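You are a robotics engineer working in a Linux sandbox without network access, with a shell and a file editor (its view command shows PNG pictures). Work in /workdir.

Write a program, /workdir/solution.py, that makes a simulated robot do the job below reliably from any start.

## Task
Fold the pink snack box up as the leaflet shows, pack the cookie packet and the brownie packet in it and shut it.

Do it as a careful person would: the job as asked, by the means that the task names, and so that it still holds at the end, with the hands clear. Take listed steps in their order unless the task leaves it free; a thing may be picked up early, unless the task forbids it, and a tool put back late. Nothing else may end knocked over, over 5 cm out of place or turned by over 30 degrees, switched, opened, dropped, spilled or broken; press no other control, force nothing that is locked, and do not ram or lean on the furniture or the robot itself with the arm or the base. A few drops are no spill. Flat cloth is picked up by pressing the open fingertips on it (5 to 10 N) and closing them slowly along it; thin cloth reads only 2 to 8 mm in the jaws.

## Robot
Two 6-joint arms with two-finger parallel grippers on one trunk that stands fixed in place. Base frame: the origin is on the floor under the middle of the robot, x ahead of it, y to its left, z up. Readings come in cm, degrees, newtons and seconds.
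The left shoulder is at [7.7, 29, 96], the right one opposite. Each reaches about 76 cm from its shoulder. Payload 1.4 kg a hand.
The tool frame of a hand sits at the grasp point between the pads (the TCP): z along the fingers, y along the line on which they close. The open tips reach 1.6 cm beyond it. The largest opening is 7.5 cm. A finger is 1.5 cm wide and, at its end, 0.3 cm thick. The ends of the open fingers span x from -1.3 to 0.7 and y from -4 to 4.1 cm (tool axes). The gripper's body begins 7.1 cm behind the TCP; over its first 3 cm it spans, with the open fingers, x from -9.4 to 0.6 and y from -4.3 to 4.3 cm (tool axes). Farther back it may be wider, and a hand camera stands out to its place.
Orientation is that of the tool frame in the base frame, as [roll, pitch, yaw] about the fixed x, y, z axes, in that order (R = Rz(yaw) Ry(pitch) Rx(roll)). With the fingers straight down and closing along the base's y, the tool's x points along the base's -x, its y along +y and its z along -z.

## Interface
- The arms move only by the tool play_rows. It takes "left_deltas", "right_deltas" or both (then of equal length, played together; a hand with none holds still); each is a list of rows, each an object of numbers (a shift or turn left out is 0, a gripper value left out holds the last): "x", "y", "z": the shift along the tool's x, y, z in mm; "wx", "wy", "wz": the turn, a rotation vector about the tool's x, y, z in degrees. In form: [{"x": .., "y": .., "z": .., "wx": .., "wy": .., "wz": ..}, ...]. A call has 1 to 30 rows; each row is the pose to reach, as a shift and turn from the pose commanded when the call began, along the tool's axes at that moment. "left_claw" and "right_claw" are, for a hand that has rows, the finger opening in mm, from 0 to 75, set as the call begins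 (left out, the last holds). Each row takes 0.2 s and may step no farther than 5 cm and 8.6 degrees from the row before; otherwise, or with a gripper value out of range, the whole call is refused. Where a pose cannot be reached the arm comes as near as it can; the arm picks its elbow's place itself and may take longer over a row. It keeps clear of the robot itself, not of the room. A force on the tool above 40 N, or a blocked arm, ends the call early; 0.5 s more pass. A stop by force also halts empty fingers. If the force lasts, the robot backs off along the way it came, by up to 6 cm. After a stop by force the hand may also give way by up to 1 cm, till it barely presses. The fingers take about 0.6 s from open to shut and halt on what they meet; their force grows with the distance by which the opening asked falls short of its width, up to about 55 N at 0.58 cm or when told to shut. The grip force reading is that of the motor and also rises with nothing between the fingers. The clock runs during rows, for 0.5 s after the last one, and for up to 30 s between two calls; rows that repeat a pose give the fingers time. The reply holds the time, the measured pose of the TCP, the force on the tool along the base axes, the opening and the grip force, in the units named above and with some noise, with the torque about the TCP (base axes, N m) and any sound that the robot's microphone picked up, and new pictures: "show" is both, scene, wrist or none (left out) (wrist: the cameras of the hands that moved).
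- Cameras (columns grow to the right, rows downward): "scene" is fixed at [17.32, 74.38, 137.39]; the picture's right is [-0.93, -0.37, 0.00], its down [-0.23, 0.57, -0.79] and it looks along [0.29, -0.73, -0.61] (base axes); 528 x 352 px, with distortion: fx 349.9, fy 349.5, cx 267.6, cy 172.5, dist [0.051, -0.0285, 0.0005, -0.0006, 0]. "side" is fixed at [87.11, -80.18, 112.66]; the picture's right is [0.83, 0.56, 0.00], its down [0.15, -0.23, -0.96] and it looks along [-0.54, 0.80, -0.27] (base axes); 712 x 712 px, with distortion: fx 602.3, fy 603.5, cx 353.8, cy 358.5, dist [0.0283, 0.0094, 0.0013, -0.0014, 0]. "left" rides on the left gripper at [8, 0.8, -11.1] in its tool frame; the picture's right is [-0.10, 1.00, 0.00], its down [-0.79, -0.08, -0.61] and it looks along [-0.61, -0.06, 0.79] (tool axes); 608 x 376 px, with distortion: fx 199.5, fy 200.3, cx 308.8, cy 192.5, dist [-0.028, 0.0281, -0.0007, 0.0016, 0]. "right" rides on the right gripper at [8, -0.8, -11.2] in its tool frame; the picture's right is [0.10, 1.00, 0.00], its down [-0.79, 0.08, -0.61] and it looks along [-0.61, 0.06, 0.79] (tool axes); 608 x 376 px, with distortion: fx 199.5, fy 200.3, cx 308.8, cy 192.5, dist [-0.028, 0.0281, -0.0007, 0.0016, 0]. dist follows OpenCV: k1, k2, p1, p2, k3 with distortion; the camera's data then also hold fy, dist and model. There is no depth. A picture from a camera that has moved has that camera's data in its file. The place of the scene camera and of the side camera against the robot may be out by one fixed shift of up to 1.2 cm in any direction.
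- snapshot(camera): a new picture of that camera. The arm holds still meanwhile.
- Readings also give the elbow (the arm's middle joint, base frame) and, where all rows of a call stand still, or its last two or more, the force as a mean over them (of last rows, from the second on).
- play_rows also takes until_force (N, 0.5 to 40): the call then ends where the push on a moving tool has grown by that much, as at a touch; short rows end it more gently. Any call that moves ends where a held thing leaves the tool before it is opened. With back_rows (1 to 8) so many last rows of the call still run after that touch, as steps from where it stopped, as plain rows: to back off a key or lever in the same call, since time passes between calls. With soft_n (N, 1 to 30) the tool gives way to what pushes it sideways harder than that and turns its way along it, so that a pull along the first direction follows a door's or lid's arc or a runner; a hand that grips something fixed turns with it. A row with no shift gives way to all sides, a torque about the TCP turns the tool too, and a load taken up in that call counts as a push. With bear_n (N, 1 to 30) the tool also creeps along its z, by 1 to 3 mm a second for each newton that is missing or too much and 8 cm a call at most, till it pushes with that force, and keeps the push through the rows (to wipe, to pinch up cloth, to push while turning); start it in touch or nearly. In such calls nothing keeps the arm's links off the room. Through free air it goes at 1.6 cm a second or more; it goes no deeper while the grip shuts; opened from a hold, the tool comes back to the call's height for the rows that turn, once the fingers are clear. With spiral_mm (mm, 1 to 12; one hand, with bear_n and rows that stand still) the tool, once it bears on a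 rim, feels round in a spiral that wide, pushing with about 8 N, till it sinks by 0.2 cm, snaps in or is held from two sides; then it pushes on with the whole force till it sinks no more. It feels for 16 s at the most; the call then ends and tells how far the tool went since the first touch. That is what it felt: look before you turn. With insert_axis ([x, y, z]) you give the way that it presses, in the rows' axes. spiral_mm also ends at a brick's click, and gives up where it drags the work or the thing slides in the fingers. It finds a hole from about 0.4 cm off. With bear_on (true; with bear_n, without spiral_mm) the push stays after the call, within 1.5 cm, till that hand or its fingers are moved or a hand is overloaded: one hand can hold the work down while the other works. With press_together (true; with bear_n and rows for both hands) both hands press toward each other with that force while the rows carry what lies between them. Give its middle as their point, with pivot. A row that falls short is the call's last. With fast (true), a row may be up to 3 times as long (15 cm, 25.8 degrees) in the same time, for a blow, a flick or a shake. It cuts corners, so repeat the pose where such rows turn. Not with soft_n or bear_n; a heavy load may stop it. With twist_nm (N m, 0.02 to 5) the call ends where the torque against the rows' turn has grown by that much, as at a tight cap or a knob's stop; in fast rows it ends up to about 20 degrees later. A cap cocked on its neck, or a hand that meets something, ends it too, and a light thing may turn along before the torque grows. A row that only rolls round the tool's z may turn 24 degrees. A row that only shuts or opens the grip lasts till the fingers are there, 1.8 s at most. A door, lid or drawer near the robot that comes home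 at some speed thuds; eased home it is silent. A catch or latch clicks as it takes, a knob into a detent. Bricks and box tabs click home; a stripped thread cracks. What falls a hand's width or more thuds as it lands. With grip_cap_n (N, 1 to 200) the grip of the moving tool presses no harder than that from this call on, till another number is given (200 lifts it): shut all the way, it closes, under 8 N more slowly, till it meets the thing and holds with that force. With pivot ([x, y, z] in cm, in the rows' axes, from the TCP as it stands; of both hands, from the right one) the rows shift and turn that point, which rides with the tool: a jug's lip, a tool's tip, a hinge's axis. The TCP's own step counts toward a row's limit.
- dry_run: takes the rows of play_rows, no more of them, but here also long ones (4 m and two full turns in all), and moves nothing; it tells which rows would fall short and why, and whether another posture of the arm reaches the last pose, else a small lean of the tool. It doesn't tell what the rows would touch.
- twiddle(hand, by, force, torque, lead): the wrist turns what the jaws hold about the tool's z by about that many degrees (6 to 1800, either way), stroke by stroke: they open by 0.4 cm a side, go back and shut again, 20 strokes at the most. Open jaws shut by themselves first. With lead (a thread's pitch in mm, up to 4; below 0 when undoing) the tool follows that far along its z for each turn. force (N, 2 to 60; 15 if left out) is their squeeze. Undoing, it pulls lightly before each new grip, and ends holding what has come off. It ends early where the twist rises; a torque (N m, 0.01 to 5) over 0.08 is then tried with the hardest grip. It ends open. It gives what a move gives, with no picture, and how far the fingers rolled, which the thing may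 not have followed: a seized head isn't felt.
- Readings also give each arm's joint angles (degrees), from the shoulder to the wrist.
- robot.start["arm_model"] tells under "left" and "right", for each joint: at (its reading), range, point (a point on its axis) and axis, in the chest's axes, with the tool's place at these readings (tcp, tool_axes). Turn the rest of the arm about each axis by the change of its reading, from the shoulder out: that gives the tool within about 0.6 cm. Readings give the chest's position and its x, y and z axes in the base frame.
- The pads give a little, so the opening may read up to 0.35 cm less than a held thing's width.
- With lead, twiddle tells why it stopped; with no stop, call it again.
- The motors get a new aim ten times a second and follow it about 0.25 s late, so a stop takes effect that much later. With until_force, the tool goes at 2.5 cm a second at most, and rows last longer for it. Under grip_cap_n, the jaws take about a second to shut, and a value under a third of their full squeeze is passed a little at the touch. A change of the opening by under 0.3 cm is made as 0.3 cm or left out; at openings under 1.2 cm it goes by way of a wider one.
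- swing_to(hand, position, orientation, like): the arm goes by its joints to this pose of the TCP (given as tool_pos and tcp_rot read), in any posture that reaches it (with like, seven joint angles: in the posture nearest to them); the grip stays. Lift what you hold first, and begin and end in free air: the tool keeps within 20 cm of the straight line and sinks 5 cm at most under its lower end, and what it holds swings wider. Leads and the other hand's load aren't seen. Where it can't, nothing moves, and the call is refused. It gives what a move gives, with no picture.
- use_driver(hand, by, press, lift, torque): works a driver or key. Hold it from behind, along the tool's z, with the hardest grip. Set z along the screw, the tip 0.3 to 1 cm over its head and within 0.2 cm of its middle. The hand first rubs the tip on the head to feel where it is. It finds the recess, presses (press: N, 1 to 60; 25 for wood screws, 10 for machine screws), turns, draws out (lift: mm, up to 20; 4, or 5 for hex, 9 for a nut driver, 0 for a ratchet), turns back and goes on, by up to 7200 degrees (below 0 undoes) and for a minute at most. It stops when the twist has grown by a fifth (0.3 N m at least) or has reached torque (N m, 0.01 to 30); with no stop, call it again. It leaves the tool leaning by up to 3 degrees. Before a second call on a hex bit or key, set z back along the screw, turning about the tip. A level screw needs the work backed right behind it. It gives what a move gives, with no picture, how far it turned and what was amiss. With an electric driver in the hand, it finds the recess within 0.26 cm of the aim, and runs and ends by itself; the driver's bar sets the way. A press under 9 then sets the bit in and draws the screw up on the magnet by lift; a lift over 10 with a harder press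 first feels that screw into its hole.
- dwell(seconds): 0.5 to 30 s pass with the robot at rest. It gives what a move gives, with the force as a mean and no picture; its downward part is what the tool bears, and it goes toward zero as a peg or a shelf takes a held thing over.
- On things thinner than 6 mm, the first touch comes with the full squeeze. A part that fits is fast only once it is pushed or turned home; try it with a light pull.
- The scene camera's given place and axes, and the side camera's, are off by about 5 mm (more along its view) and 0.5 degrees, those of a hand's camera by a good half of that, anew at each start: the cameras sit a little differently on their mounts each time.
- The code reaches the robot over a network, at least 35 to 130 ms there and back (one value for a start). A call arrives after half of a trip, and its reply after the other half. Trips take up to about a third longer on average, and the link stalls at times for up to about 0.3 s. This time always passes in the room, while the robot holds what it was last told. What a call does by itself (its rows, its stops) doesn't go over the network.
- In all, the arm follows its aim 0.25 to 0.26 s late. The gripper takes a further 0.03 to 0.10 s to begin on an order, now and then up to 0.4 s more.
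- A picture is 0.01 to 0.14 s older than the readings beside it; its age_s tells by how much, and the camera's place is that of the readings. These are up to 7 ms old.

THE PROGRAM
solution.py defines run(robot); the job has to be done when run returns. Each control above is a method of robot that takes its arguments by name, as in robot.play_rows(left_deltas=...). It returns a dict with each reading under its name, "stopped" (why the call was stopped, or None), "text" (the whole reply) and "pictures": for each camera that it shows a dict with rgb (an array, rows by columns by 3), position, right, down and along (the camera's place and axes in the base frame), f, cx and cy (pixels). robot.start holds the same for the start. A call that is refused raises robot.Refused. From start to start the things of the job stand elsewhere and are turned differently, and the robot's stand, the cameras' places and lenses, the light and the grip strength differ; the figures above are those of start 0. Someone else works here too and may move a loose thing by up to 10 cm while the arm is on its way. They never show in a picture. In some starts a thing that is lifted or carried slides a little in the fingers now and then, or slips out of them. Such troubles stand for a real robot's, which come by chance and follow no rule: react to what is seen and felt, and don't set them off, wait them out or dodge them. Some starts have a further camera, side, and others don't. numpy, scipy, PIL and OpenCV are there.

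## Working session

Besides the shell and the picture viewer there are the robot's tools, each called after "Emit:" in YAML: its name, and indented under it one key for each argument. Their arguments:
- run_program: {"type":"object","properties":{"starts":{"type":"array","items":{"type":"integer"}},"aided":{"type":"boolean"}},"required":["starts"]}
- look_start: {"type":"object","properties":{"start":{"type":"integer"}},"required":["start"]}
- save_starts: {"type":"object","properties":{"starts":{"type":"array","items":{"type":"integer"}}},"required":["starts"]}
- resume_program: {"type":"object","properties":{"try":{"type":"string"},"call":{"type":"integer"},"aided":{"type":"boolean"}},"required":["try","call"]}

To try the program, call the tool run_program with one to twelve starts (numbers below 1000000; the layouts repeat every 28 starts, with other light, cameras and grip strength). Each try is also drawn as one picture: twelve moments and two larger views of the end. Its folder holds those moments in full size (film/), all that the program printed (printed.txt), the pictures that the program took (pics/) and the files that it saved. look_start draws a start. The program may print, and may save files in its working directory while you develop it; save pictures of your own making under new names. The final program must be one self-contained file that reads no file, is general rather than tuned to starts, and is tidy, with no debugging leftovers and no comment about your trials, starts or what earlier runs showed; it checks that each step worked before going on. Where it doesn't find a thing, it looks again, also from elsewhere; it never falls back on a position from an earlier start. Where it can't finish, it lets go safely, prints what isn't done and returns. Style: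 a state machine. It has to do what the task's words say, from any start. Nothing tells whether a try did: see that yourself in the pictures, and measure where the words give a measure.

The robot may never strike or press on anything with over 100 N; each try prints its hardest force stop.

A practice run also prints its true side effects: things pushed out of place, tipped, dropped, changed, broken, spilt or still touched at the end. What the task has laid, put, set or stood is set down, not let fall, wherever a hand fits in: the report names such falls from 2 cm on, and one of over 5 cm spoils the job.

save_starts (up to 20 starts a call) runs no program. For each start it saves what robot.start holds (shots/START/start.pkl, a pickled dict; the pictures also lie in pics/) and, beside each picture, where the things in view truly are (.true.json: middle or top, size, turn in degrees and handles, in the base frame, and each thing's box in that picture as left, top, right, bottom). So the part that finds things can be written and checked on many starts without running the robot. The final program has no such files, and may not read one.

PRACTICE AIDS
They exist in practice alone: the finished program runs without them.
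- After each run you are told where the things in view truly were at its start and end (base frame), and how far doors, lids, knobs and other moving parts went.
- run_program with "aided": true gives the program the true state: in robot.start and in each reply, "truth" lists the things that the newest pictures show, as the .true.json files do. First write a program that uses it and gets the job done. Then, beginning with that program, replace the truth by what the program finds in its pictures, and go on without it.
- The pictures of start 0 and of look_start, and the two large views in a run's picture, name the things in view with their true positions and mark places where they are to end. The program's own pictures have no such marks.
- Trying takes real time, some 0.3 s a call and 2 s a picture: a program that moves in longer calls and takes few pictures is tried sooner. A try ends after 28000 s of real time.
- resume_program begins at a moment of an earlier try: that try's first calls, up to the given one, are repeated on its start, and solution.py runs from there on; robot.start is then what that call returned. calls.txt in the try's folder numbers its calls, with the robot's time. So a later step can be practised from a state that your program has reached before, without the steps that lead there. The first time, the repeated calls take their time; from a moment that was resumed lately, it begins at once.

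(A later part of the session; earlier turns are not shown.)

```bash
cd /workdir && cat src/job.py
```

```text
# ---------------------------------------------------------------- choosing poses
ORIGIN = np.zeros(3)
OUTLINE_POINTS = RIM_POINT[(RIM_JOINED < 0) & ~RIM_SLOT][::3]
CREASE = 0.85    # N cm that a centimetre of crease resists with


def heading(azimuth, dip):
    return np.array([cos(dip) * cos(azimuth), cos(dip) * sin(azimuth), -sin(dip)])


def hands(azimuths, dips, roll=30):
    """Tool axes with the fingers pointing each of these ways, at every roll."""
    return [aim(heading(a, d), heading(a, d - 90)) @ rot(UP, r) for a in azimuths for d in dips for r in range(0, 360, roll)]


def placed(point, R, at=TIP, force=ORIGIN):
    """The step with these axes that has this point of the tool at that point."""
    return Step(pose(R, point - R @ at), force, at)


def lowest(R):
    """The part of the shut fingertips that meets a level surface first."""
    x, y = np.clip(-R[2, :2] / 0.15, -1, 1)
    return np.array([0.75 * x - 0.05, 0.3 * y, 1.6])


def against(frames, names, point, R, force=0.0):
    """The step at which shut fingers, their tips behind this point of the blank, just touch these panels' outside."""
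    ks = [NAMES.index(n) for n in names]
    F = frames[ks[0]]
    step = placed(apply(F, (*point, 0)), R, force=F[:3, 2] * force)
    balls = hand_balls(0.0)[:FINGER_BALLS]
    P = apply(inv(F) @ step.T, balls[:, :3])
    beside = np.maximum((P[:, :2] @ FENCES[ks, :, :2].transpose(0, 2, 1) + FENCES[ks, None, :, 2]).max(-1).min(0), 0)
    over = beside < balls[:, 3]
    return step.moved(-F[:3, 2] * (P[over, 2] + np.sqrt(balls[over, 3] ** 2 - beside[over] ** 2)).max())


def between(keys, values, at):
    """The tool axes at this place between the keys."""
    k = np.interp(at, keys, np.arange(len(keys)))
    i = min(int(k), len(keys) - 2)
    return blend(pose(values[i]), pose(values[i + 1]), k - i)[:3, :3]


def span(a, b, size):
    return np.linspace(a, b, max(2, math.ceil(abs(b - a) / size) + 1))


Push = collections.namedtuple('Push', 'panels point state')    # what is pushed, where, and the folds at each angle


# ---------------------------------------------------------------- the job
class Job:
    def __init__(self, robot):
        self.rig = Rig(robot)
        self.world = self.rig.world
        self.grips = {}

    def step(self, point, R, at=TIP, force=ORIGIN):
        """A step given in the box's frame."""
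        B = self.world.box()
        return placed(apply(B, point), B[:3, :3] @ R, np.asarray(at, float), B[:3, :3] @ force)

    def imagine(self, place=None, tip=None, **angles):
        """The estimate as it would be with the box placed, tipped or folded otherwise."""
        x = self.world.x.copy()
        if place is not None:
            x[World.PLACE] = place
        if tip is not None:
            x[World.TIP] = tip
        for name, angle in angles.items():
            x[self.world.index(name)] = angle
        return x

    def frames(self, **changes):
        return self.world.frames(self.imagine(**changes))

    def level(self):
        """The axes of the box as it would stand flat on the table."""
        return rot(UP, self.world.x[World.PLACE][2])

    def choose(self, side, options, other=None):
        """Of options (cost, poses, result) the result with the least cost and trouble, and that sum."""
        other = self.rig.arms[OTHER[side]].balls() if other is None else other
        strain = self.rig.arms[side].strain
        bounded = [(cost + max(strain(T) for T, _, _ in poses), cost, poses, result) for cost, poses, result in options]
        best, least = None, np.inf
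        for bound, cost, poses, result in sorted(bounded, key=lambda option: option[0]):
            if bound >= least:
                break
            worst = 0.0
            for T, opening, frames in poses:
                worst = max(worst, self.rig.trouble(side, T, opening, frames, other))
                if cost + worst >= least:
                    break
            else:
                best, least = result, cost + worst
                chosen = poses  #D
        explain(self, side, least, chosen, other)  #D
        return best, least

    def plan_push(self, side, push, keys, first=None):
        """Tool axes for a push at these angles, so that the arm has room and turns little between them."""
        arm, other, level = self.rig.arms[side], self.rig.arms[OTHER[side]].balls(), self.level()
        total, chains, last = None, None, None
        for angle in keys:
            frames, options = self.frames(**push.state(angle)), []
            normal = frames[NAMES.index(push.panels[0])][:3, 2]
            for R in [first] if first is not None and last is None else PUSH_AXES:
                facing = level @ R[:, 2] @ normal
                if facing > -0.55 or R is first:
                    T = against(frames, push.panels, push.point, level @ R).T
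                    options.append((arm.strain(T), (max(-facing - 0.1, facing - 0.75, 0) / 0.4) ** 2, T, R))
            options.sort(key=lambda option: option[0])
            options = options[:max(20, sum(option[0] < 1.5 for option in options))]
            costs = np.array([cost + self.rig.trouble(side, T, 0, frames, other) for _, cost, T, _ in options])
            q = np.array([solve_arm(side, T)[0] for _, _, T, _ in options]) * (1, 1, 1, 1, 1, 0.7)
            if last is None:
                total, chains = costs, [[option[3]] for option in options]
            else:
                ways = total[:, None] + (cdist(last, q) / 70) ** 2
                total, chains = costs + ways.min(0), [chains[i] + [o[3]] for i, o in zip(ways.argmin(0), options)]
            last = q
        axes = chains[total.argmin()]
        explain(self, side, total.min(), [(self.push_step(push, a, R).T, 0, self.frames(**push.state(a))) for a, R in zip(keys, axes)], other)  #D
        return axes

    def push_step(self, push, angle, axes, force=0.0):
        return against(self.frames(**push.state(angle)), push.panels, push.point, self.level() @ axes, force)

    def pusher(self, side, push, keys, first=None):
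        """A function that gives the steps of this push from one angle to another."""
        axes = self.plan_push(side, push, keys, first)
        return lambda a, b, force=0.0: [self.push_step(push, c, between(keys, axes, c), force) for c in span(a, b, 7)]

    def wait(self, seconds):
        for part in np.diff(span(0, seconds, 30)):
            self.rig.take(self.rig.robot.dwell(seconds=max(float(part), 0.5)))

    def look(self, *cameras, otherwise=()):
        fit, views = self.rig.look(*cameras, otherwise=otherwise)
        report(self.rig, fit, views)  #D
        return fit

    def survey(self, side, names, otherwise=()):
        """Bring this hand's camera to where it sees these panels well, and look."""
        rig, frames = self.rig, self.world.frames()
        arm, ks = rig.arms[side], [NAMES.index(n) for n in names]
        mine = np.isin(RIM_PANEL, ks)
        F = frames[RIM_PANEL[mine]]
        X = np.einsum('nij,nj->ni', F[:, :3, :3], RIM_POINT[mine])[::3] + F[::3, :3, 3]
        middle, lens, options = X.mean(0), self.world.lens[side][:3, 3], []
        now = solve_arm(side, arm.goal.T)[0]
        for R in hands(range(0, 360, 45), (80, 62, 45), 45):
            eye = middle - R @ (-0.25, 0, 0.97) * 23
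            T = pose(R, eye - R @ lens)
            if arm.strain(T) < 0.5:
                seen = (first_hit(frames, eye, X)[1] > 0.96) & ~hidden(rig.arms[OTHER[side]].balls(), eye, X)
                turn = np.linalg.norm((solve_arm(side, T)[0] - now) * SWEEP)
                options.append((3 * (1 - seen.mean()) + (turn / 60) ** 2 + R[2, 2] + 1, [(T, arm.opening, frames)], T))
        rig.travel(side, self.choose(side, options)[0])
        return self.look(side, otherwise=otherwise)

    # ------------------------------------------------------------ holding
    def press(self, side, step, force, above=2.5):
        """Hold the card down with the shut fingertips."""
        self.rig.travel(side, step.moved(above * UP), 0)
        self.rig.move({side: step.moved(0.8 * UP)}, speed=5)
        self.rig.settle(side, 0.25)
        self.rig.touch(side, step)
        self.rig.move({side: self.rig.arms[side].goal.pushing(-force * UP)})
        brief(self.rig, side, 'press')  #D

    def unpress(self, side):
        free = self.rig.arms[side].goal.pushing(ORIGIN)
        self.rig.move({side: [free, free.moved(2.5 * UP)]}, speed=6)

    def shut_on(self, side, name):
        """Shut the fingers on this panel; tells whether they have it."""
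        self.rig.move({}, claws={side: 0}, rest=2)
        brief(self.rig, side, 'shut')  #D
        if self.rig.arms[side].opening > 0.1:
            self.grips[side] = name
        return side in self.grips

    def grip_pose(self, side):
        return inv(self.world.frames()[NAMES.index(self.grips[side])]) @ self.rig.arms[side].pose()

    def carry(self, side, states, speed=5.0, turn=25.0):
        """Take the panel that this hand grips through these states of the box."""
        k, G = NAMES.index(self.grips[side]), self.grip_pose(side)
        self.rig.move({side: [Step(self.world.frames(x)[k] @ G, at=ORIGIN) for x in states]}, speed, turn)
        self.world.suppose(states[-1])
        brief(self.rig, side, 'carried')  #D

    def let_go(self, side, opening=2.5):
        self.rig.move({}, claws={side: opening})
        self.rig.move({side: self.rig.arms[side].goal.back(5.5)}, speed=6)
        self.grips.pop(side, None)

    # ------------------------------------------------------------ the first grip
    def begin(self):
        dev_begin(self.rig)  #D
        t = truth_of(self.rig.robot.start) if not REAL else {k: v for e in self.rig.robot.log for k, v in truth_of(e).items()}  #D
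        self.snacks = [(np.array(t[n + ' packet']['centre'][:2]), t[n + ' packet']['yaw']) for n in ('cookie', 'brownie')]  #D
        self.rig.things = np.array([[*(c + d * np.array([-sin(a), cos(a)])), 76.3, 3.0] for c, a in self.snacks for d in (-3, 0, 3)])
        a, b = (complex(*c) for c, _ in self.snacks)
        self.board = (a + b) / 2, (a - b) / abs(a - b)
        xs = apply(self.world.box(), OUTLINE_POINTS)[:, 0]
        self.depth = xs.min(), xs.max()
        return 'lift_ear'

    def park(self, *sides):
        for side in sides:
            if np.linalg.norm(self.rig.arms[side].goal.T[:3, 3] - PARK[side][:3, 3]) > 1:
                self.rig.travel(side, PARK[side])

    def ear_step(self, ear, axes, angle, inside=0.0, below=0.0, force=ORIGIN):
        """The step with the outer finger's face at the end of this ear; the force is along and across the ear."""
        s = SIGN[ear[-1]]
        along, across = np.array([s * cos(angle), 0, sin(angle)]), np.array([-s * sin(angle), 0, cos(angle)])
        point = (s * 8.5, -8.3, 0) + 5.7 * along - (s * inside, 0, below)
        at = (lowest(axes)[0], np.sign(axes[0, 1] * s) * EAR_OPENING / 2, 1.6)
        return self.step(point, axes, at, -force[0] * along + force[1] * across)

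    def plan_ear(self):
        """The ear, the hand and its axes, and the other hand's press, with which the first fold is easiest."""
        plans, flat = [], self.world.frames()
        for ear, side in itertools.product(('ear_fL', 'ear_fR'), BASE):
            s, options = SIGN[ear[-1]], []
            for tilt, camera in itertools.product((0, -10, 10, -20, 20, -30, 30), (-1, 1)):
                axes = rot((0, s, 0), 7) @ aim((0, sin(tilt), -cos(tilt)), (0, camera, 0))
                steps = [self.ear_step(ear, axes, a, below=b) for a, b in ((0, -0.2), (100, 1.5), (100, -2))]
                options.append(((tilt / 30) ** 2, [(p.T, EAR_OPENING, flat) for p in steps], (axes, steps)))
            (axes, steps), cost = self.choose(side, options, FAR_AWAY)
            plans.append((cost + 0.6 * (ear != 'ear_fL') + 0.3 * (side == 'right'), ear, side, axes, steps))
        best, least = None, np.inf
        for cost, ear, side, axes, steps in sorted(plans, key=lambda plan: plan[0]):
            if cost >= least:
                break
            holder, options = OTHER[side], []
            for u, v in itertools.product((2, 5.5), (0, 4.5, 8)):
                point = apply(self.world.box(), (-SIGN[ear[-1]] * u, v - 8.3, CARD))
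                way = math.degrees(math.atan2(*(point - BASE[holder])[1::-1]))
                for R in hands((way - 40, way, way + 40), (78, 68, 58, 48), 45):
                    step = placed(point, R, lowest(R))
                    options.append((((1 + R[2, 2]) / 0.3) ** 2 + 0.04 * v + 0.02 * u, [(step.pushing(-12 * UP), 0, flat)], (step, v)))
            (step, v), more = self.choose(holder, options, np.vstack([arm_balls(side, p.T, EAR_OPENING) for p in steps]))
            if cost + more < least:
                best, least = (ear, side, axes, step, 10 + 0.6 * v), cost + more
        print('plan_ear', best[:2], round(least, 2), best[2][:, 2], 'holder', apply(inv(self.world.box()) @ best[3].T, TIP), best[3].T[:3, 2])  #D
        return best

    def lift_ear(self):
        """One hand holds the blank down. The other lifts an ear by friction on its end and bends it up as a handle."""
        rig = self.rig
        ear, side, axes, hold, force = self.plan_ear()
        at = functools.partial(self.ear_step, ear, axes)
        self.park(OTHER[side])
        rig.travel(side, at(0, -0.5, -7), EAR_OPENING)
        self.press(OTHER[side], hold, force)
        rig.move({side: at(0, -0.5, -2.5)}, speed=6)
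        self.world.loosen(0.2, 0.7)
        self.look(side)
        rig.move({side: at(0, -0.5, -0.9)}, speed=3)
        rig.settle(side)
        low = rig.touch(side, at(0, -0.5))
        brief(rig, side, f'touch {low:.2f}')  #D
        rig.move({side: [at(0, 0, low, (2.0, -1.5)), at(0, 0, low, (3.5, -0.5))]}, speed=2, rest=2)
        brief(rig, side, 'push')  #D
        rig.move({side: [at(a, 0, low, (3.5 - a / 40, min(0.9, a / 14))) for a in range(3, 52, 4)]}, speed=2, rest=3)
        brief(rig, side, 'lift')  #D
        rig.move({side: [at(40, -0.6, low), at(25, -1.0, low), at(22, -0.9, low + 1.4)]}, speed=4)
        brief(rig, side, 'off')  #D
        rig.move({side: at(22, 0, low + 1.4, (2.5, 0))}, speed=2, rest=2)
        rig.move({side: [at(a, 0, low + 1.4, (max(3.3 - a / 25, 0), 0.9)) for a in range(26, 103, 4)]}, speed=3, rest=10)
        brief(rig, side, 'stand')  #D
        rig.move({side: [at(a, 0, low + 1.4) for a in (85, 70, 55)] + [at(45, -0.8, 0), at(45, -0.8, -5)]}, speed=7)
        self.unpress(OTHER[side])
        self.world.expect(8.0, **{ear: 55})
        self.world.loosen(0.3, 1.5)
        self.look(side)
        self.park(OTHER[side])
        return 'place_blank'

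    # ------------------------------------------------------------ moving the blank
    def crowding(self, places):
        """For each of these places, how far the card would reach into the snack board or out of the room it came in."""
        F = (inv(self.world.box()) @ self.world.frames())[RIM_PANEL[::4]]
< truncated lines 293-368 >
...(ear, (4.3,), (-8.9,), range(-40, 31, 7)):
                    poses = [(F[k] @ G, 0.3, F) for F in frames] + [(now[k] @ G, PINCH_OPENING, now), (now[k] @ G @ pose(None, (0, 0, -6)), 0, now)]
                    options.append((cost + (85 - upright) / 100, poses, (ear, side, G, upright, raising, min(len(states), len(way)))))
            plans.append(self.choose(side, options, FAR_AWAY))
        (ear, side, G, upright, raising, count), cost = min(plans, key=lambda plan: plan[1])
        print('place', ear, side, G[:3, 2], upright, raising, count, len(way), round(cost, 2), way[-1], self.crowding(np.array(way)).max().round(1))  #D
        self.park(OTHER[side])
        if not self.take(side, ear, G):
            return None
        self.carry(side, [self.imagine(**{ear: a}) for a in span(self.world.angle(ear), upright, 10)])
        self.carry(side, [self.imagine(place) for place in way[:count]], speed=7)
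        self.world.loosen(0.5, 2)
        self.look(side)
        if raising:
            return 'prop_lid'
        self.carry(side, [self.imagine(**{ear: a}) for a in span(upright, 62, 10)])
        self.let_go(side)
        self.world.expect(6.0, **{ear: 60})
        self.world.loosen(0.5, 2)
        self.look(side)
        return 'lift_ear' if count == len(way) and self.world.angle('ear_fL') < 35 else 'place_blank'

    # ------------------------------------------------------------ front and back wall
    def prop_lid(self):
        """Tip the blank up by its ear, put the right hand's fingers under the lid and set the blank down on them."""
        rig, place = self.rig, self.flat_place()
        self.rod_axes = self.plan_push('right', LID_PUSH, (PROP, 70))[0]
        self.rod = self.push_step(LID_PUSH, PROP, self.rod_axes)
        rig.travel('right', self.rod.moved(self.level() @ (5, 0, 0)), 0)
        self.carry('left', [self.tipped(place, a, -SAG, -2) for a in span(0, LIFT_TIP, 6)])
        rig.move({'right': self.rod}, speed=5)
        brief(rig, 'right', 'under')  #D
        self.carry('left', [self.tipped(place, PROP_TIP, 0)])
        self.carry('left', [self.imagine(ear_fL=a) for a in span(self.world.angle('ear_fL'), 60, 8)])
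        self.let_go('left')
        self.world.suppose(self.tipped(place, PROP_TIP, -2), self.tipped(place, PROP_TIP + 3, -2))
        self.world.expect(6.0, ear_fL=58)
        self.world.expect(1.5, front=-2, back=2)
        self.world.loosen(0.5, 2)
        self.survey('left', ('front', 'base'), [self.tipped(place, 0, 0, 0)])
        return 'raise_front' if self.world.x[World.TIP][0] > PROP_TIP / 2 else None

    def raise_front(self):
        """With the front wall held flat, raise the rest of the blank nearly upright, so that their crease takes the bend."""
        rig, place, options = self.rig, self.flat_place(), []
        bent = lambda a: self.tipped(place, a, a, 5)
        for u, top in itertools.product((-3, 0, 3), (85, 75, 65)):
            frames = self.world.frames(bent(top)), self.world.frames()
            for R in hands((30, 50, 70, 90, 110), (75, 65, 55, 45), 30):
                step = placed(apply(frames[0][1], (u, -8.4, CARD)), self.level() @ R, lowest(R))
                poses = [(step.pushing(-11 * UP), 0, frames[0]), (step.moved(3 * UP), 0, frames[1])]
                options.append(((85 - top) / 20 + (R[2, 2] + 1) * 2, poses, (step, top)))
        (step, top), _ = self.choose('left', options)
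        self.press('left', step, 11, 4)
        tilt = Push(LID_PUSH.panels, LID_PUSH.point, lambda a: dict(place=bent(a)[World.PLACE], tip=bent(a)[World.TIP], front=a, back=5))
        self.world.suppose(bent(top))
        push = self.pusher('right', tilt, span(PROP_TIP, top, 30), self.rod_axes)
        rig.move({'right': push(PROP_TIP + 2, top, 0.8)}, speed=8)
        brief(rig, 'right', f'tipped {top}')  #D
        self.wait(15)
        rig.move({'right': push(top, PROP_TIP + 5) + [self.rod]}, speed=9)
        free = rig.arms['left'].goal.pushing(ORIGIN)
        rig.move({'left': [free, free.moved(self.level() @ (0, 0.4, 2.0))]}, speed=1.5)
        rig.move({'left': free.moved(self.level() @ (0, 1.5, 6.0))}, speed=5)
        rest = 0.55 * top + 8
        self.world.suppose(self.tipped(place, PROP_TIP + 3, rest), self.tipped(place, PROP_TIP + 6, rest))
        self.world.expect(6.0, front=rest)
        self.world.loosen(0.7, 2.5)
        self.survey('left', ('front', 'base'))
        return 'raise_back'

    def raise_back(self):
        """With the base held down, swing the lid well over the top so that the back wall stays up."""
        rig, place, options = self.rig, self.flat_place(), []
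        for (u, v), top in itertools.product(((-4, 0), (-6, 0), (-4, -2)), (145, 135, 125)):
            frames = [self.frames(place=place, tip=ORIGIN, back=a) for a in (top, top - 15)]
            for R in hands((0, 20, 45, 70), (65, 55, 45, 35), 30):
                step = placed(apply(frames[0][0], (u, v, CARD)), self.level() @ R, lowest(R))
                poses = [(step.pushing(-11 * UP), 0, F) for F in frames]
                options.append(((145 - top) / 20 + 0.15 * (R[2, 2] + 0.9) / 0.2 - 0.1 * v, poses, (step, top)))
        (step, top), cost = self.choose('left', options)
        self.press('left', step, 11, 5.5)
        self.world.suppose(self.imagine(place))
        self.world.level()
        self.world.expect(4.0, back=PROP - 4)
        self.world.expect(2.0, lid=4)
        self.world.loosen(0.5, 2)
        self.look('left', 'scene')
        self.world.expect(2.0, lid=0)
        push = self.pusher('right', LID_PUSH, (PROP, 70, 100, top), self.rod_axes)
        rig.move({'right': push(PROP, top, 1.5)}, speed=7)
        brief(rig, 'right', f'rod {top}')  #D
        for hold in ((5, 10, 15, 30, 60) if VAR() % 2 else (60,)):
            rig.move({'right': push(60, top, 1.5)}, speed=8) if hold != 5 and VAR() % 2 else None
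            self.wait(hold)
            brief(rig, 'right', f'held {hold}')  #D
            rig.move({'right': push(top, 55)}, speed=8)
            brief(rig, 'right', 'back')  #D
        rig.move({'right': rig.arms['right'].goal.moved(self.level() @ (7, 0, 2))}, speed=8)
        self.world.expect(8.0, back=85)
        self.world.loosen(0.3, 1)
        self.survey('right', ('front', 'back', 'ear_bR'))
        return 'take_front'

    def hold(self, side, force=7.0):
        """Press the gripped box onto the table."""
        self.rig.move({side: self.rig.arms[side].goal.pushing(-force * UP)})

    def plan_grip(self, side, name, places, states, opening, other=None):
        """The best of the ways to take this wall from above, given states that the box is to go through."""
        k, options = NAMES.index(name), []
        frames = [self.world.frames(x) for x in states]
        for G, _, v, lean in self.pinches(name, (4.0,), places, [SIDE[side] * a for a in (15, 25, 35, 45)]):
            poses = [(F[k] @ G, opening, F) for F in frames] + [(frames[0][k] @ G @ pose(None, (0, 0, -5)), opening, frames[0])]
            options.append((((abs(lean) - 35) / 25) ** 2 + 0.1 * (5 - abs(v)), poses, G))
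        return self.choose(side, options, other)[0]

    def take_front(self):
        """With the base held down, the right hand pushes the front wall upright with one finger and shuts on it."""
        rig, rest = self.rig, self.world.angle('front')
        upright = self.imagine(front=90)
        G = self.plan_grip('right', 'front', (4, 5), [upright], SCOOP_OPENING, FAR_AWAY)
        top = Step(self.world.frames(upright)[NAMES.index('front')] @ G, at=ORIGIN)

        def scoop(a, before=0.0, force=0.0):
            shift = (0, SCOOP_OPENING / 2 - WALL * cos(a) - CARD / 2 - before, min(WALL * sin(a) - 4.0, 0))
            return top.moved(self.level() @ shift).pushing(self.level() @ (0, force * sin(a), force * cos(a)))
        busy = np.vstack([arm_balls('right', step.T, SCOOP_OPENING) for step in (scoop(rest, 1.2), scoop(rest, 1.2).back(6.5), top)])
        frames, options = (self.world.frames(), self.world.frames(upright)), []
        for (u, v), R in itertools.product(((-4, 0), (-6, 1.5)), hands((0, 25, 50), (70, 60, 50), 30)):
            step = self.step((u, v, CARD), R, lowest(R))
            options.append((R[2, 2] + 1, [(step.pushing(-10 * UP), 0, F) for F in frames], step))
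        step = self.choose('left', options, busy)[0]
        self.unpress('left')
        self.press('left', step, 10)
        rig.travel('right', scoop(rest, 1.2).back(6.5), SCOOP_OPENING)
        self.look('right')
        top = Step(self.frames(front=90)[NAMES.index('front')] @ G, at=ORIGIN)
        rest = self.world.angle('front')
        rig.move({'right': scoop(rest, 1.0)}, speed=5)
        rig.move({'right': [scoop(a, 0, 3.0) for a in span(rest, 65, 5)]}, speed=3)
        brief(rig, 'right', 'scooped')  #D
        if not self.shut_on('right', 'front'):
            return None
        rig.move({'right': top})
        self.unpress('left')
        self.world.expect(3.0, front=90)
        self.world.loosen(0.4, 1.5)
        self.look('left', 'right')
        return 'fold_ears'

    # ------------------------------------------------------------ ears and side walls
    def shift_box(self, holder):
        """Slide the held box to where the other hand works best."""
        self.park(OTHER[holder])
        way = self.way_to((44, 0, -90))
        print('shift to', way[-1])  #D
        self.hold(holder, 0)
        self.carry(holder, [self.imagine(place) for place in way], speed=7)
        self.hold(holder)
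        self.world.loosen(0.5, 2)
        self.look(holder)

    def fold_ear(self, side, ear, top, seconds):
        """Sweep an ear round far beyond square, so that it springs back to square."""
        rig, s = self.rig, SIGN[ear[-1]]
        push = Push((ear,), (s * 12.8, 8.3 * (1 if 'b' in ear else -1)), lambda a: {ear: a})
        first = self.world.angle(ear) - 15
        steps = self.pusher(side, push, span(first, top, 45))
        rig.travel(side, steps(first, top)[0].back(5), 0)
        self.look(side)
        rig.move({side: steps(first, top)[0]}, speed=6)
        rig.move({side: steps(first, top, 1.2)}, speed=6, turn=40)
        brief(rig, side, 'swept')  #D
        self.wait(seconds)
        rig.move({side: steps(top, 70)}, speed=7, turn=40)
        self.world.expect(8.0, **{ear: 92})
        self.world.loosen(0.3, 1)
        self.survey(side, (ear,))
        brief(rig, side, 'rest')  #D

    def fold_ears(self):
        """While one hand holds the front wall, the other folds in the two ears on its side."""
        holder = next(iter(self.grips))
        side = OTHER[holder]
        if holder == 'right':
            self.shift_box(holder)
        for ear in ('ear_b', 'ear_f'):
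            self.fold_ear(side, ear + side[0].upper(), 160, 8)
        return 'hand_over' if side == 'left' else 'fold_side'

    def hand_over(self):
        G = self.plan_grip('left', 'front', (-3, -4, -5), [self.world.x, self.rolled(1)], PINCH_OPENING)
        if not self.take('left', 'front', G):
            return None
        self.hold('right', 0)
        self.let_go('right')
        self.hold('left')
        return 'fold_ears'

    def rolled(self, s):
        """The box rolled about its other side's crease, so that the flap on this side is off the table."""
        other = {'outer' + ('L' if s > 0 else 'R'): ROLL} if self.world.angle('outer' + ('L' if s > 0 else 'R')) < 45 else {}
        return self.imagine(tip=(0, -s * ROLL, HALF_X * sin(ROLL)), **other)

    def fold_side(self):
        """Push a side flap upright, roll its inner wall over the ears and squeeze it home."""
        rig, holder = self.rig, next(iter(self.grips))
        side = OTHER[holder]
        s, S = SIDE[side], side[0].upper()
        state = lambda outer, roll: {'outer' + S: outer, 'top' + S: roll / 2, 'inner' + S: roll / 2}
        flap = Push(('inner' + S,), (s * 18.2, 0), lambda a: state(a, 0))

        def rolling(axes, v, roll, u, z, opening, lean, force=0.0):
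            R = rot((0, s, 0), lean) @ axes
            at = (0, -np.sign(R[0, 1] * s) * opening / 2, 1.6)
            return self.step((s * u, v, z), R, at, force * np.array([-s * cos(roll), 0, -sin(roll)]))

        def raising(axes, lean, a, force=0.0):
            return self.push_step(flap, a, rot((0, s, 0), np.interp(a, (20, 90), (lean, ROLLING[0][4]))) @ axes, force)
        options = []
        for tilt, v, lean in itertools.product((15, 22, 30, 38), (0, -1), (50, 40, 32)):
            axes = aim((0, sin(tilt), -cos(tilt)), (0, -1, 0))
            poses = [(rolling(axes, v, *key).T, key[3], self.frames(**state(90, key[0]))) for key in ROLLING[::2]]
            poses += [(raising(axes, lean, a).T, 0, self.frames(**state(a, 0))) for a in (20, 55)]
            options.append((tilt / 100 - 0.1 * v + (50 - lean) / 40, poses, (axes, v, lean)))
        (axes, v, lean), _ = self.choose(side, options)
        print('side', axes[:, 2], v, lean)  #D
        under = lambda: raising(axes, lean, 20)
        rig.travel(side, under().moved(self.level() @ (s * 3.5, 0, 0)).back(4), 0)
        self.look(side)
        flat = self.world.x.copy()
        self.hold(holder, 0)
        start = under()
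        self.carry(holder, [self.rolled(s)])
        rig.move({side: [start.moved(self.level() @ (s * 3.5, 0, 0)), start]}, speed=5)
        brief(rig, side, 'under')  #D
        self.carry(holder, [flat])
        self.hold(holder, 8)
        rig.move({side: [raising(axes, lean, a, 1.4) for a in span(20, 84, 7)]}, speed=6)
        brief(rig, side, 'outer')  #D
        for key in ROLLING:
            rig.move({side: rolling(axes, v, *key, 3.3)}, claws={side: key[3]}, speed=4)
            brief(rig, side, f'roll {key[0]}')  #D
        rig.move({side: rolling(axes, v, 180, 8.05, 1.6, 0.9, 0)}, claws={side: 0}, rest=4, grip_cap_n=25)
        brief(rig, side, 'squeezed')  #D
        self.world.expect(3.0, **state(90, 180))
        self.world.loosen(0.4, 1.5)
        self.look(side, holder)
        rig.move({}, claws={side: 3})
        brief(rig, side, 'opened')  #D
        return None


EAR_OPENING = 5.0
PINCH_OPENING = 2.6
SCOOP_OPENING = 4.5
SAG = 4.0
LIFT_TIP = 19.0
PROP = 40.0
PROP_TIP = 14.0
ROLL = 10.0
SIGN = {'R': 1, 'L': -1}
SIDE = {'right': 1, 'left': -1}
FAR_AWAY = np.array([[0.0, 0.0, 0.0, 1.0]])
PARK = {'left': pose(aim(heading(0, 80), heading(0, 170)), (31, 42, 97)),
        'right': pose(aim(heading(15, 80), heading(15, 170)), (31, -26, 97))}
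PUSH_AXES = hands(range(0, 360, 22), (12, 25, 40, 55), 30) + hands(range(0, 360, 45), (70,), 30)
LID_PUSH = Push(('wingR', 'lid'), (9.0, 16.8), lambda a: dict(tip=ORIGIN, back=a))
# Rolling an inner wall: how far it has turned; the pushing fingertip's x and z; the opening; the hand's lean.
ROLLING = [(0, 9.3, 9.2, 1.5, 25), (25, 7.4, 9.2, 3.0, 20), (50, 5.7, 8.3, 4.5, 12), (75, 4.8, 6.8, 5.6, 4), (110, 4.7, 4.3, 5.2, 0),
           (128, 5.0, 2.9, 4.2, 0), (145, 5.6, 1.9, 3.5, 0), (158, 6.4, 1.6, 2.7, 0), (169, 7.2, 1.6, 1.9, 0)]
```

```bash
cd /workdir && sed -n 290,372p src/job.py
```

```text
    def crowding(self, places):
        """For each of these places, how far the card would reach into the snack board or out of the room it came in."""
        F = (inv(self.world.box()) @ self.world.frames())[RIM_PANEL[::4]]
        P = np.einsum('nij,nj->ni', F[:, :3, :3], RIM_POINT[::4]) + F[:, :3, 3]
        P = P[P[:, 2] < 3.5] @ (1, 1j, 0)
        turn, middle = np.exp(1j * np.radians(places[:, 2:])), places[:, :2] @ (1, 1j)
        P = P * turn + middle[:, None]
        Q = (P - self.board[0]) / self.board[1]
        board = np.maximum(np.abs(Q.real) - 8.5, np.abs(Q.imag) - 7).min(1)
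        base = (OUTLINE[0] @ (1, 1j) * turn).real.min(1) + middle.real
        return np.maximum.reduce([1.2 - board, P.real.max(1) - self.depth[1] - 0.5, self.depth[0] - base, 0 * base])

    def way_to(self, wanted):
        """Places that lead from where the box lies to the free place nearest to the wanted one."""
        grid = lambda *axes: np.stack(np.meshgrid(*axes), -1).reshape(-1, 3).astype(float)
        now = self.world.x[World.PLACE]
        goals = grid(np.arange(30, 50), np.arange(-4, 34), np.arange(-110, -79, 5))
        goals[:, 2] += 360 * np.round((now[2] - goals[:, 2]) / 360)
        wish = (((goals - wanted) / (4, 10, np.inf)) ** 2).sum(1) + (((goals[:, 2] - wanted[2] + 180) % 360 - 180) / 12) ** 2
        goal = goals[(wish + 5 * self.crowding(goals)).argmin()]
        shifts, way = grid(np.arange(-12, 13), np.arange(-12, 13), [0]), []
        for s in span(0, 1, 1 / max(np.abs((goal - now) / (3, 3, 8)).max(), 1))[1:]:
            places = now + s * (goal - now) + shifts
            way.append(places[(np.linalg.norm(shifts, axis=1) + 4 * self.crowding(places)).argmin()])
        return way

    def pinches(self, name, depths, places, leans):
        """Ways to take a panel by its faces, as tool poses in the panel's frame."""
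        k = NAMES.index(name)
        out = cross(AXIS[k], UP) * -1
        for r, v, lean, camera in itertools.product(depths, places, leans, (-1, 1)):
            z = -cos(lean) * out - sin(lean) * np.abs(AXIS[k])
            yield pose(aim(z, camera * cross(UP, z)), PIVOT[k] + r * out + v * np.abs(AXIS[k])), r, v, lean

    def take(self, side, name, G):
        """Bring the open fingers round this panel and shut them."""
        rig = self.rig
        step = lambda: Step(self.world.frames()[NAMES.index(name)] @ G, at=ORIGIN)
        rig.travel(side, step().back(6), PINCH_OPENING)
        self.look(side)
        rig.move({side: step().back(3.5)}, speed=5)
        rig.settle(side, 0.2)
        rig.move({side: step()}, speed=4)
        brief(rig, side, 'round')  #D
        held = self.shut_on(side, name)
        self.world.loosen(0.4, 2)
        self.world.expect(5.0, **{name: self.world.angle(name)})
        self.look(side)
        return held

    def flat_place(self):
        """Where the box would lie with its front crease set down."""
        crease = apply(self.world.box(), (0, -HALF_Y, 0)) + HALF_Y * self.level()[:, 1]
        return np.array([*crease[:2], self.world.x[World.PLACE][2]])

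    def tipped(self, place, tip, front, back=2.0):
        """The base tipped up about the front crease, or about the front wall's free edge where that is lower."""
        raised = max(tip - front, 0)
        shift = (HALF_Y * (cos(tip) - 1) + WALL * (cos(raised) - 1)) * np.array([-sin(place[2]), cos(place[2]), 0])
        return self.imagine(place + shift, (tip, 0, HALF_Y * sin(tip) + WALL * sin(raised)), front=front, back=back)

    def place_blank(self):
        """Drag the blank by its ear to the working place; take the ear so that it can also raise the front wall."""
        way = self.way_to((42, 6, -95))
        drag = [self.imagine(place) for place in way]
        ends = [(drag[:n], 4 + 6 * (1 - n / len(drag))) for n in sorted({math.ceil(len(drag) * s / 6) for s in range(1, 7)})]
        plans = []
        for ear, side in itertools.product(('ear_fL', 'ear_fR'), BASE):
            if self.world.angle(ear) < 35:
                continue
            k, options, now = NAMES.index(ear), [], self.world.frames()
            tasks = [(states, cost, False) for states, cost in ends]
            if (ear, side) == ('ear_fL', 'left'):
                tasks.append((drag + [self.tipped(way[-1], LIFT_TIP, -SAG)], 0, True))
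            for (states, cost, raising), upright in itertools.product(tasks, (85, 65)):
                for x in states:
                    x[self.world.index(ear)] = upright
                frames = [self.world.frames(x) for x in states[::-1][:3] + states[:-3:2]]
                for G, r, _, _ in self.pinches(ear, (4.3,), (-8.9,), range(-40, 31, 7)):
                    poses = [(F[k] @ G, 0.3, F) for F in frames] + [(now[k] @ G, PINCH_OPENING, now), (now[k] @ G @ pose(None, (0, 0, -6)), 0, now)]
                    options.append((cost + (85 - upright) / 100, poses, (ear, side, G, upright, raising, min(len(states), len(way)))))
            plans.append(self.choose(side, options, FAR_AWAY))
        (ear, side, G, upright, raising, count), cost = min(plans, key=lambda plan: plan[1])
```

```bash
cd /workdir && cat src/arm.py
```

```text
# ---------------------------------------------------------------- moving
STIFFNESS = np.array([80.0, 80.0, 80.0, 10.0, 10.0, 10.0]) * math.pi / 180    # N m per degree
FRICTION = np.array([0.3, 0.95, 0.85, 0.8, 0.72, 0.75])                       # degrees of lag
SWEEP = np.array([1.0, 1.0, 0.8, 0.5, 0.4, 0.25])                             # how far each joint carries the hand
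TIP = np.array([0.0, 0.0, 1.6])
OTHER = {'left': 'right', 'right': 'left'}
SHELF_X, SHELF_Z = 16.7, 86.2
ROOM = np.r_[np.clip(0.16 * (1.2 - hand_balls(0.0)[:, 2]), 0, 1.8), [2.0] * 15]


def shelf_gaps(balls):
    """The gaps between an arm's balls and the beam that the arms stand on."""
    P = balls[:, :3]
    gaps = np.hypot(np.maximum(P[:, 0] - SHELF_X, 0), np.maximum(np.abs(P[:, 2] - SHELF_Z) - 5.3, 0)) - balls[:, 3]
    gaps[-5:] = np.inf
    return gaps


class Step:
    """A pose to pass through, with the force that the fingertips are to exert there."""

    def __init__(self, T, force=(0, 0, 0), at=TIP):
        self.T, self.force, self.at = T, np.array(force, float), np.array(at, float)

    def moved(self, shift):
        return Step(pose(None, shift) @ self.T, self.force, self.at)

    def back(self, distance):
        return Step(self.T @ pose(None, (0, 0, -distance)), at=self.at)

    def pushing(self, force):
        return Step(self.T, force, self.at)

    def toward(self, other, s):
        at = other.at
        A, B = self.T @ pose(None, at), other.T @ pose(None, at)
        return Step(blend(A, B, s) @ pose(None, -at), self.force + s * (other.force - self.force), at)


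def as_step(step):
    return step if isinstance(step, Step) else Step(step)


class Arm:
    """Turns true poses and forces into commands for a soft arm with joint friction."""

    def __init__(self, side, world, start):
        self.side, self.world = side, world
        self.command = read_pose(start, side)
        self.joints = solve_arm(side, self.command)[0]
        self.opening = start[side + '_gripper_width']
        self.way, self.learnt = np.zeros(6), np.zeros((2, 6))
        self.nudge, self.nudged_at = np.zeros(6), self.joints
        self.wanted = self.joints
        self.goal = Step(self.pose())
        self.in_step = False

    def ordered(self, step):
        """The joint angles that would be ordered for this step, and the reach that it leaves to spare."""
        q, spare, _ = solve_arm(self.side, step.T)
        q = q - self.world.x[World.OFFSET[self.side]]
        return q + self.give(q, step) if step.force.any() else q, spare

    def strain(self, step):
        """0 for a step well within the arm's limits, over 3 for one beyond them."""
        q, spare = self.ordered(as_step(step))
        room = min((q - LIMITS[:, 0]).min(), (LIMITS[:, 1] - q).min(), (q[2] - 28) * 0.7, spare * 12)
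        return (max(11 - room, 0) / 5) ** 2

    def local(self, joints):
        """The part of the last picture's correction that still holds at these joint angles."""
        fade = math.exp(-np.sum(((joints - self.nudged_at) / 40.0) ** 2))
        M = shifted(self.world.lens[self.side], self.world.x[World.MOUNT[self.side]])
        return shifted(M, self.nudge * fade) @ inv(M)

    def pose(self):
        return forward(self.side, self.joints + self.world.x[World.OFFSET[self.side]])[0] @ self.local(self.joints)

    def balls(self):
        return arm_balls(self.side, self.pose(), self.opening)

    def joints_for(self, T):
        offset = self.world.x[World.OFFSET[self.side]]
        q = solve_arm(self.side, T)[0] - offset
        return solve_arm(self.side, T @ inv(self.local(q)))[0] - offset

    def give(self, q, step):
        T, J = forward(self.side, q)
        return J.T @ np.r_[step.force, np.cross(T[:3, :3] @ step.at / 100, step.force)] / STIFFNESS

    def lag(self, q):
        """How far each joint stays behind its command, by the way that it last went."""
        T = forward(self.side, q)[0]
        load = np.linalg.norm((apply(T, (-TOOL_OFF, 0, -LINK6)) - BASE[self.side])[:2]) - 30
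        band = FRICTION + (0, 0.037 * load, 0, 0, 0, 0)
        up, down = band + self.learnt[0], self.learnt[1] - band
        return (up + down) / 2 + self.way * (up - down) / 2 - (0, 0.1 + 0.012 * load, 0, 0, 0, 0)

    def plan(self, steps):
        commands = []
        for step in steps:
            q = self.joints_for(step.T)
            self.way = np.clip(self.way + 10 * (q - self.wanted), -1, 1)
            self.wanted, self.goal = q, step
            aimed = np.clip(q + self.lag(q) + self.give(q, step), LIMITS[:, 0] + 0.5, LIMITS[:, 1] - 0.5)
            commands.append(forward(self.side, aimed)[0])
        return commands

    def rows(self, commands):
        back, rows = inv(self.command), []
        for T in commands:
            D = back @ T
            rows.append(dict(zip(('x', 'y', 'z', 'wx', 'wy', 'wz'), map(float, np.r_[D[:3, 3] * 10, turn_of(D[:3, :3])]))))
        self.command = commands[-1]
        return rows

    def learn(self):
        """In free air, what is left between the wanted and the reached joint angles is friction."""
        error = self.wanted - self.joints
        self.learnt = np.clip(self.learnt + 0.8 * error * np.array([self.way > 0.8, self.way < -0.8]), -0.8, 0.8)

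    def anchor(self):
        """Take the place that the hand has got to as the place that it was sent to."""
        self.goal = Step(self.pose(), self.goal.force, self.goal.at)
        self.wanted = self.joints_for(self.goal.T)

    def force(self):
        """The force that the fingertips exert, from how far the joints stand off their command."""
        T, J = forward(self.side, self.joints)
        off = solve_arm(self.side, self.command)[0] - self.joints - self.lag(self.joints)
        lever = T[:3, :3] @ self.goal.at / 100
        A = (J[:3] + np.cross(J[3:].T, lever).T).T / STIFFNESS[:, None]
        return np.linalg.lstsq(A, off, rcond=None)[0]


class Rig:
    """The robot's two arms and cameras, and what has been seen with them."""

    def __init__(self, robot):
        self.robot, self.reply = robot, robot.start
        self.world = World(robot.start)
        self.arms = {s: Arm(s, self.world, robot.start) for s in BASE}
        self.things = np.zeros((0, 4))

    def take(self, reply):
        self.reply = reply
        for side, arm in self.arms.items():
            arm.joints = solve_arm(side, read_pose(reply, side))[0]
            arm.opening = reply[side + '_gripper_width']
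        return reply

    def swing(self, side, T):
        arm = self.arms[side]
        q = arm.joints_for(T)
        C = forward(side, q)[0]
        angles = Rotation.from_matrix(C[:3, :3]).as_euler('xyz', degrees=True)
        self.take(self.robot.swing_to(hand=side, position=C[:3, 3].tolist(), orientation=angles.tolist()))
        arm.command, arm.goal, arm.wanted, arm.in_step = C, Step(T), arm.joints, True
        arm.way = np.clip((q - arm.joints) / FRICTION, -1, 1)

    def move(self, paths, speed=12.0, turn=30.0, claws=None, rest=1, **options):
        """Lead the hands through these steps together; speed in cm and turn in degrees a second."""
        claws = claws or {}
        paths = {s: [as_step(p) for p in (path if isinstance(path, list) else [path])]
                 for s, path in paths.items()}
        for side in claws:
            paths.setdefault(side, [self.arms[side].goal])
        count = max(len(p) for p in paths.values())
        paths = {s: [self.arms[s].goal] + p + [p[-1]] * (count - len(p)) for s, p in paths.items()}
        shares = [max(max(np.linalg.norm(apply(p[i].T, TIP) - apply(p[i + 1].T, TIP)) / speed,
                          np.linalg.norm(turn_of(p[i].T[:3, :3].T @ p[i + 1].T[:3, :3])) / turn,
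                          np.linalg.norm(p[i].force - p[i + 1].force) / 15, 1e-3) for p in paths.values()) / 0.2
                  for i in range(count)]
        ends = np.r_[0, np.cumsum(shares)]
        marks = np.interp(np.linspace(0, ends[-1], math.ceil(ends[-1]) + 1)[1:], ends, np.arange(count + 1))
        parts = [(min(int(m), count - 1), m - min(int(m), count - 1)) for m in marks] + [(count - 1, 1.0)] * rest
        commands = {s: self.arms[s].plan([p[i].toward(p[i + 1], k) for i, k in parts]) for s, p in paths.items()}
        return self.play(commands, claws, **options)

    def play(self, commands, claws, **options):
        dense = {s: [] for s in commands}
        for i in range(len(next(iter(commands.values())))):
            last = {s: dense[s][-1] if i else self.arms[s].command for s in commands}
            n = max(math.ceil(max(np.linalg.norm(last[s][:3, 3] - c[i][:3, 3]) / 4.8,
                                  np.linalg.norm(turn_of(last[s][:3, :3].T @ c[i][:3, :3])) / 8.3, 0.1))
                    for s, c in commands.items())
            for s, c in commands.items():
                dense[s] += [blend(last[s], c[i], (k + 1) / n) for k in range(n)]
        for k in range(0, len(next(iter(dense.values()))), 30):
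            call = {s + '_deltas': self.arms[s].rows(c[k:k + 30]) for s, c in dense.items()}
            call.update({s + '_claw': float(np.clip(w * 10, 0, 75)) for s, w in claws.items()})
            reply = self.take(self.robot.play_rows(**call, **options))
            if reply['stopped'] or 'out of reach' in reply['text']:
                for side in commands:
                    arm = self.arms[side]
                    arm.command = forward(side, arm.joints + (0 if reply['stopped'] else arm.lag(arm.joints)))[0]
                    arm.wanted, arm.goal, arm.in_step = arm.joints, Step(arm.pose(), at=arm.goal.at), False
                return False
        return True

    def miss(self, side):
        arm = self.arms[side]
        return apply(arm.goal.T, arm.goal.at) - apply(arm.pose(), arm.goal.at)

    def settle(self, side, within=0.12, tries=3):
        """In free air: correct the command until the fingertips are where they should be."""
        arm = self.arms[side]
        for _ in range(tries):
            arm.learn()
            if np.linalg.norm(self.miss(side)) < within:
                break
            error = arm.joints_for(arm.goal.T) - arm.joints
            arm.way = np.where(np.abs(error) > 0.12, np.sign(error), 0.7 * arm.way)
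            self.play({side: arm.plan([arm.goal] * 2)}, {})

    def touch(self, side, step, way=-UP):
        """Go to this step and on along the way until the fingertips stop. Gives how far past it they got."""
        arm, reached = self.arms[side], []
        for depth in np.arange(0.45, 2.5, 0.45):
            self.move({side: step.moved(way * depth)}, speed=2.5)
            reached.append((apply(arm.pose(), step.at) - apply(step.T, step.at)) @ way)
            if len(reached) > 1 and reached[-1] - reached[-2] < 0.2:
                break
        arm.goal = step.moved(way * reached[-1])
        arm.wanted = arm.joints_for(arm.goal.T)
        return reached[-1]

    def gaps(self, side, step, opening, frames, other=None):
        """For each ball of the arm at this step, the gap to the card, the furniture and the other arm."""
        step = as_step(step)
        balls = arm_balls(side, step.T, opening)
        if other is None:
            other = self.arms[OTHER[side]].balls()
        other = np.vstack([other, self.things])
        P, r = balls[:, :3], balls[:, 3]
        shelf = shelf_gaps(balls)
        if shelf.min() < 4 + np.linalg.norm(step.force) / 2:
            shelf = shelf_gaps(arm_balls(side, forward(side, self.arms[side].ordered(step)[0])[0], opening))
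        near = (cdist(P, other[:, :3]) - other[:, 3]).min(1) - 1.0
        fixed = np.minimum(P[:, 2] - self.world.x[World.TABLE], near) - r
        return np.minimum(np.minimum(fixed, shelf), panel_gaps(frames, balls).min(0))

    def trouble(self, side, step, opening, frames, other=None):
        """How near this step comes to a collision or to the arm's limits; 0 where there is room."""
        lack = np.maximum(ROOM - self.gaps(side, step, opening, frames, other), 0)
        return float((lack ** 2).max() + 0.05 * (lack ** 2).sum()) + self.arms[side].strain(step)

    def route(self, side, T, opening):
        """Joint angles on a short way to this pose that keeps clear of everything."""
        arm, frames = self.arms[side], self.world.frames()
        other = self.arms[OTHER[side]].balls()
        a, b = solve_arm(side, arm.goal.T)[0], solve_arm(side, T)[0]
        gaps = lambda q: self.gaps(side, forward(side, q)[0], opening, frames, other)
        ends = gaps(a), gaps(b)

        def lack(q):
            need = np.minimum(ends[0] + 0.06 * np.abs(q - a).max(), ends[1] + 0.06 * np.abs(q - b).max())
            return (np.minimum(need, 2.2) - 0.2 - gaps(q)).max()

        def dense(path):
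            return [p + (q - p) * s for p, q in zip(path, path[1:])
                    for s in np.linspace(0, 1, int(np.abs((q - p) * SWEEP).max() / 2.5) + 2)[1:]]

        random, paths = np.random.default_rng(0), [[a, b]]
        for k in range(500):
            size = random.uniform(0.2, 1.5)
            shift = size * (random.normal(0, 1, 6) * (9, 6, 8, 14, 14, 10) - (0, 12, 0, 0, 0, 0))
            shares = [random.random()] if k % 2 else [0.3 * random.random(), 1 - 0.3 * random.random()]
            vias = [a + s * (b - a) + shift + size * random.normal(0, 4, 6) for s in shares]
            paths.append([a, *np.clip(vias, LIMITS[:, 0] + 3, LIMITS[:, 1] - 3), b])
        paths.sort(key=lambda path: np.linalg.norm(np.diff(path, axis=0) * SWEEP, axis=1).sum())
        best, least = paths[0], np.inf
        for path in paths:
            points, worst = path[1:-1] + list(random.permutation(dense(path))), 0.0
            for q in points:
                worst = max(worst, lack(q))
                if worst >= least:
                    break
            else:
                best, least = path, worst
                if least <= 0:
                    break
        if least > 0: print('route', side, 'lack', round(least, 2))  #D
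        return dense(best)

    def travel(self, side, goal, opening=None):
        """Bring the hand to this step through free air."""
        goal = as_step(goal)
        arm = self.arms[side]
        for _ in range(2):
            if not arm.in_step:
                self.swing(side, arm.goal.T)
            route = self.route(side, goal.T, max(opening or 0, arm.opening))
            path = [Step(forward(side, q)[0], at=goal.at) for q in route[:-1]] + [goal]
            if self.move({side: path}, speed=18, turn=40, claws=None if opening is None else {side: opening}):
                return True
        return False

    def balls(self):
        return np.vstack([arm.balls() for arm in self.arms.values()])

    def view(self, camera):
        view = View(camera, self.robot.snapshot(camera=camera)['pictures'][camera])
        if camera in BASE:
            arm = self.arms[camera]
            view.joints = arm.joints = solve_arm(camera, view.given @ inv(self.world.lens[camera]))[0]
        view.balls = self.balls()
        return view

    def adopt(self, fit, views):
        self.world.accept(fit, views)
        for view in views:
            if view.name in BASE:
                self.arms[view.name].nudge, self.arms[view.name].nudged_at = view.nudge, view.joints

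    def look(self, *cameras, otherwise=()):
        """Take pictures and fit the estimate to them, starting from it and from each of these other states."""
        views, world = [self.view(c) for c in cameras], self.world
        for view in views:
            if view.name in BASE:
                world.fit_tips(view, self.arms[view.name].opening)
        x, P, fits = world.x, world.P, []
        for state in (x, *otherwise):
            world.x, world.P = x.copy(), P.copy()
            world.suppose(state)
            fits.append(world.search(views))
        fit = max(fits, key=lambda fit: fit['score'])
        if fit['share'] < 0.7:
            world.x, world.P = fit['x'].copy(), P.copy()
            world.loosen(1.5, 5)
            world.expect(8.0, **{n: world.angle(n) for n in HINGES if world.doubt(n) > 0.3})
            again = world.search(views)
            fit = again if again['score'] > fit['score'] + 8 else fit
        self.adopt(fit, views)
        return fit, views
```

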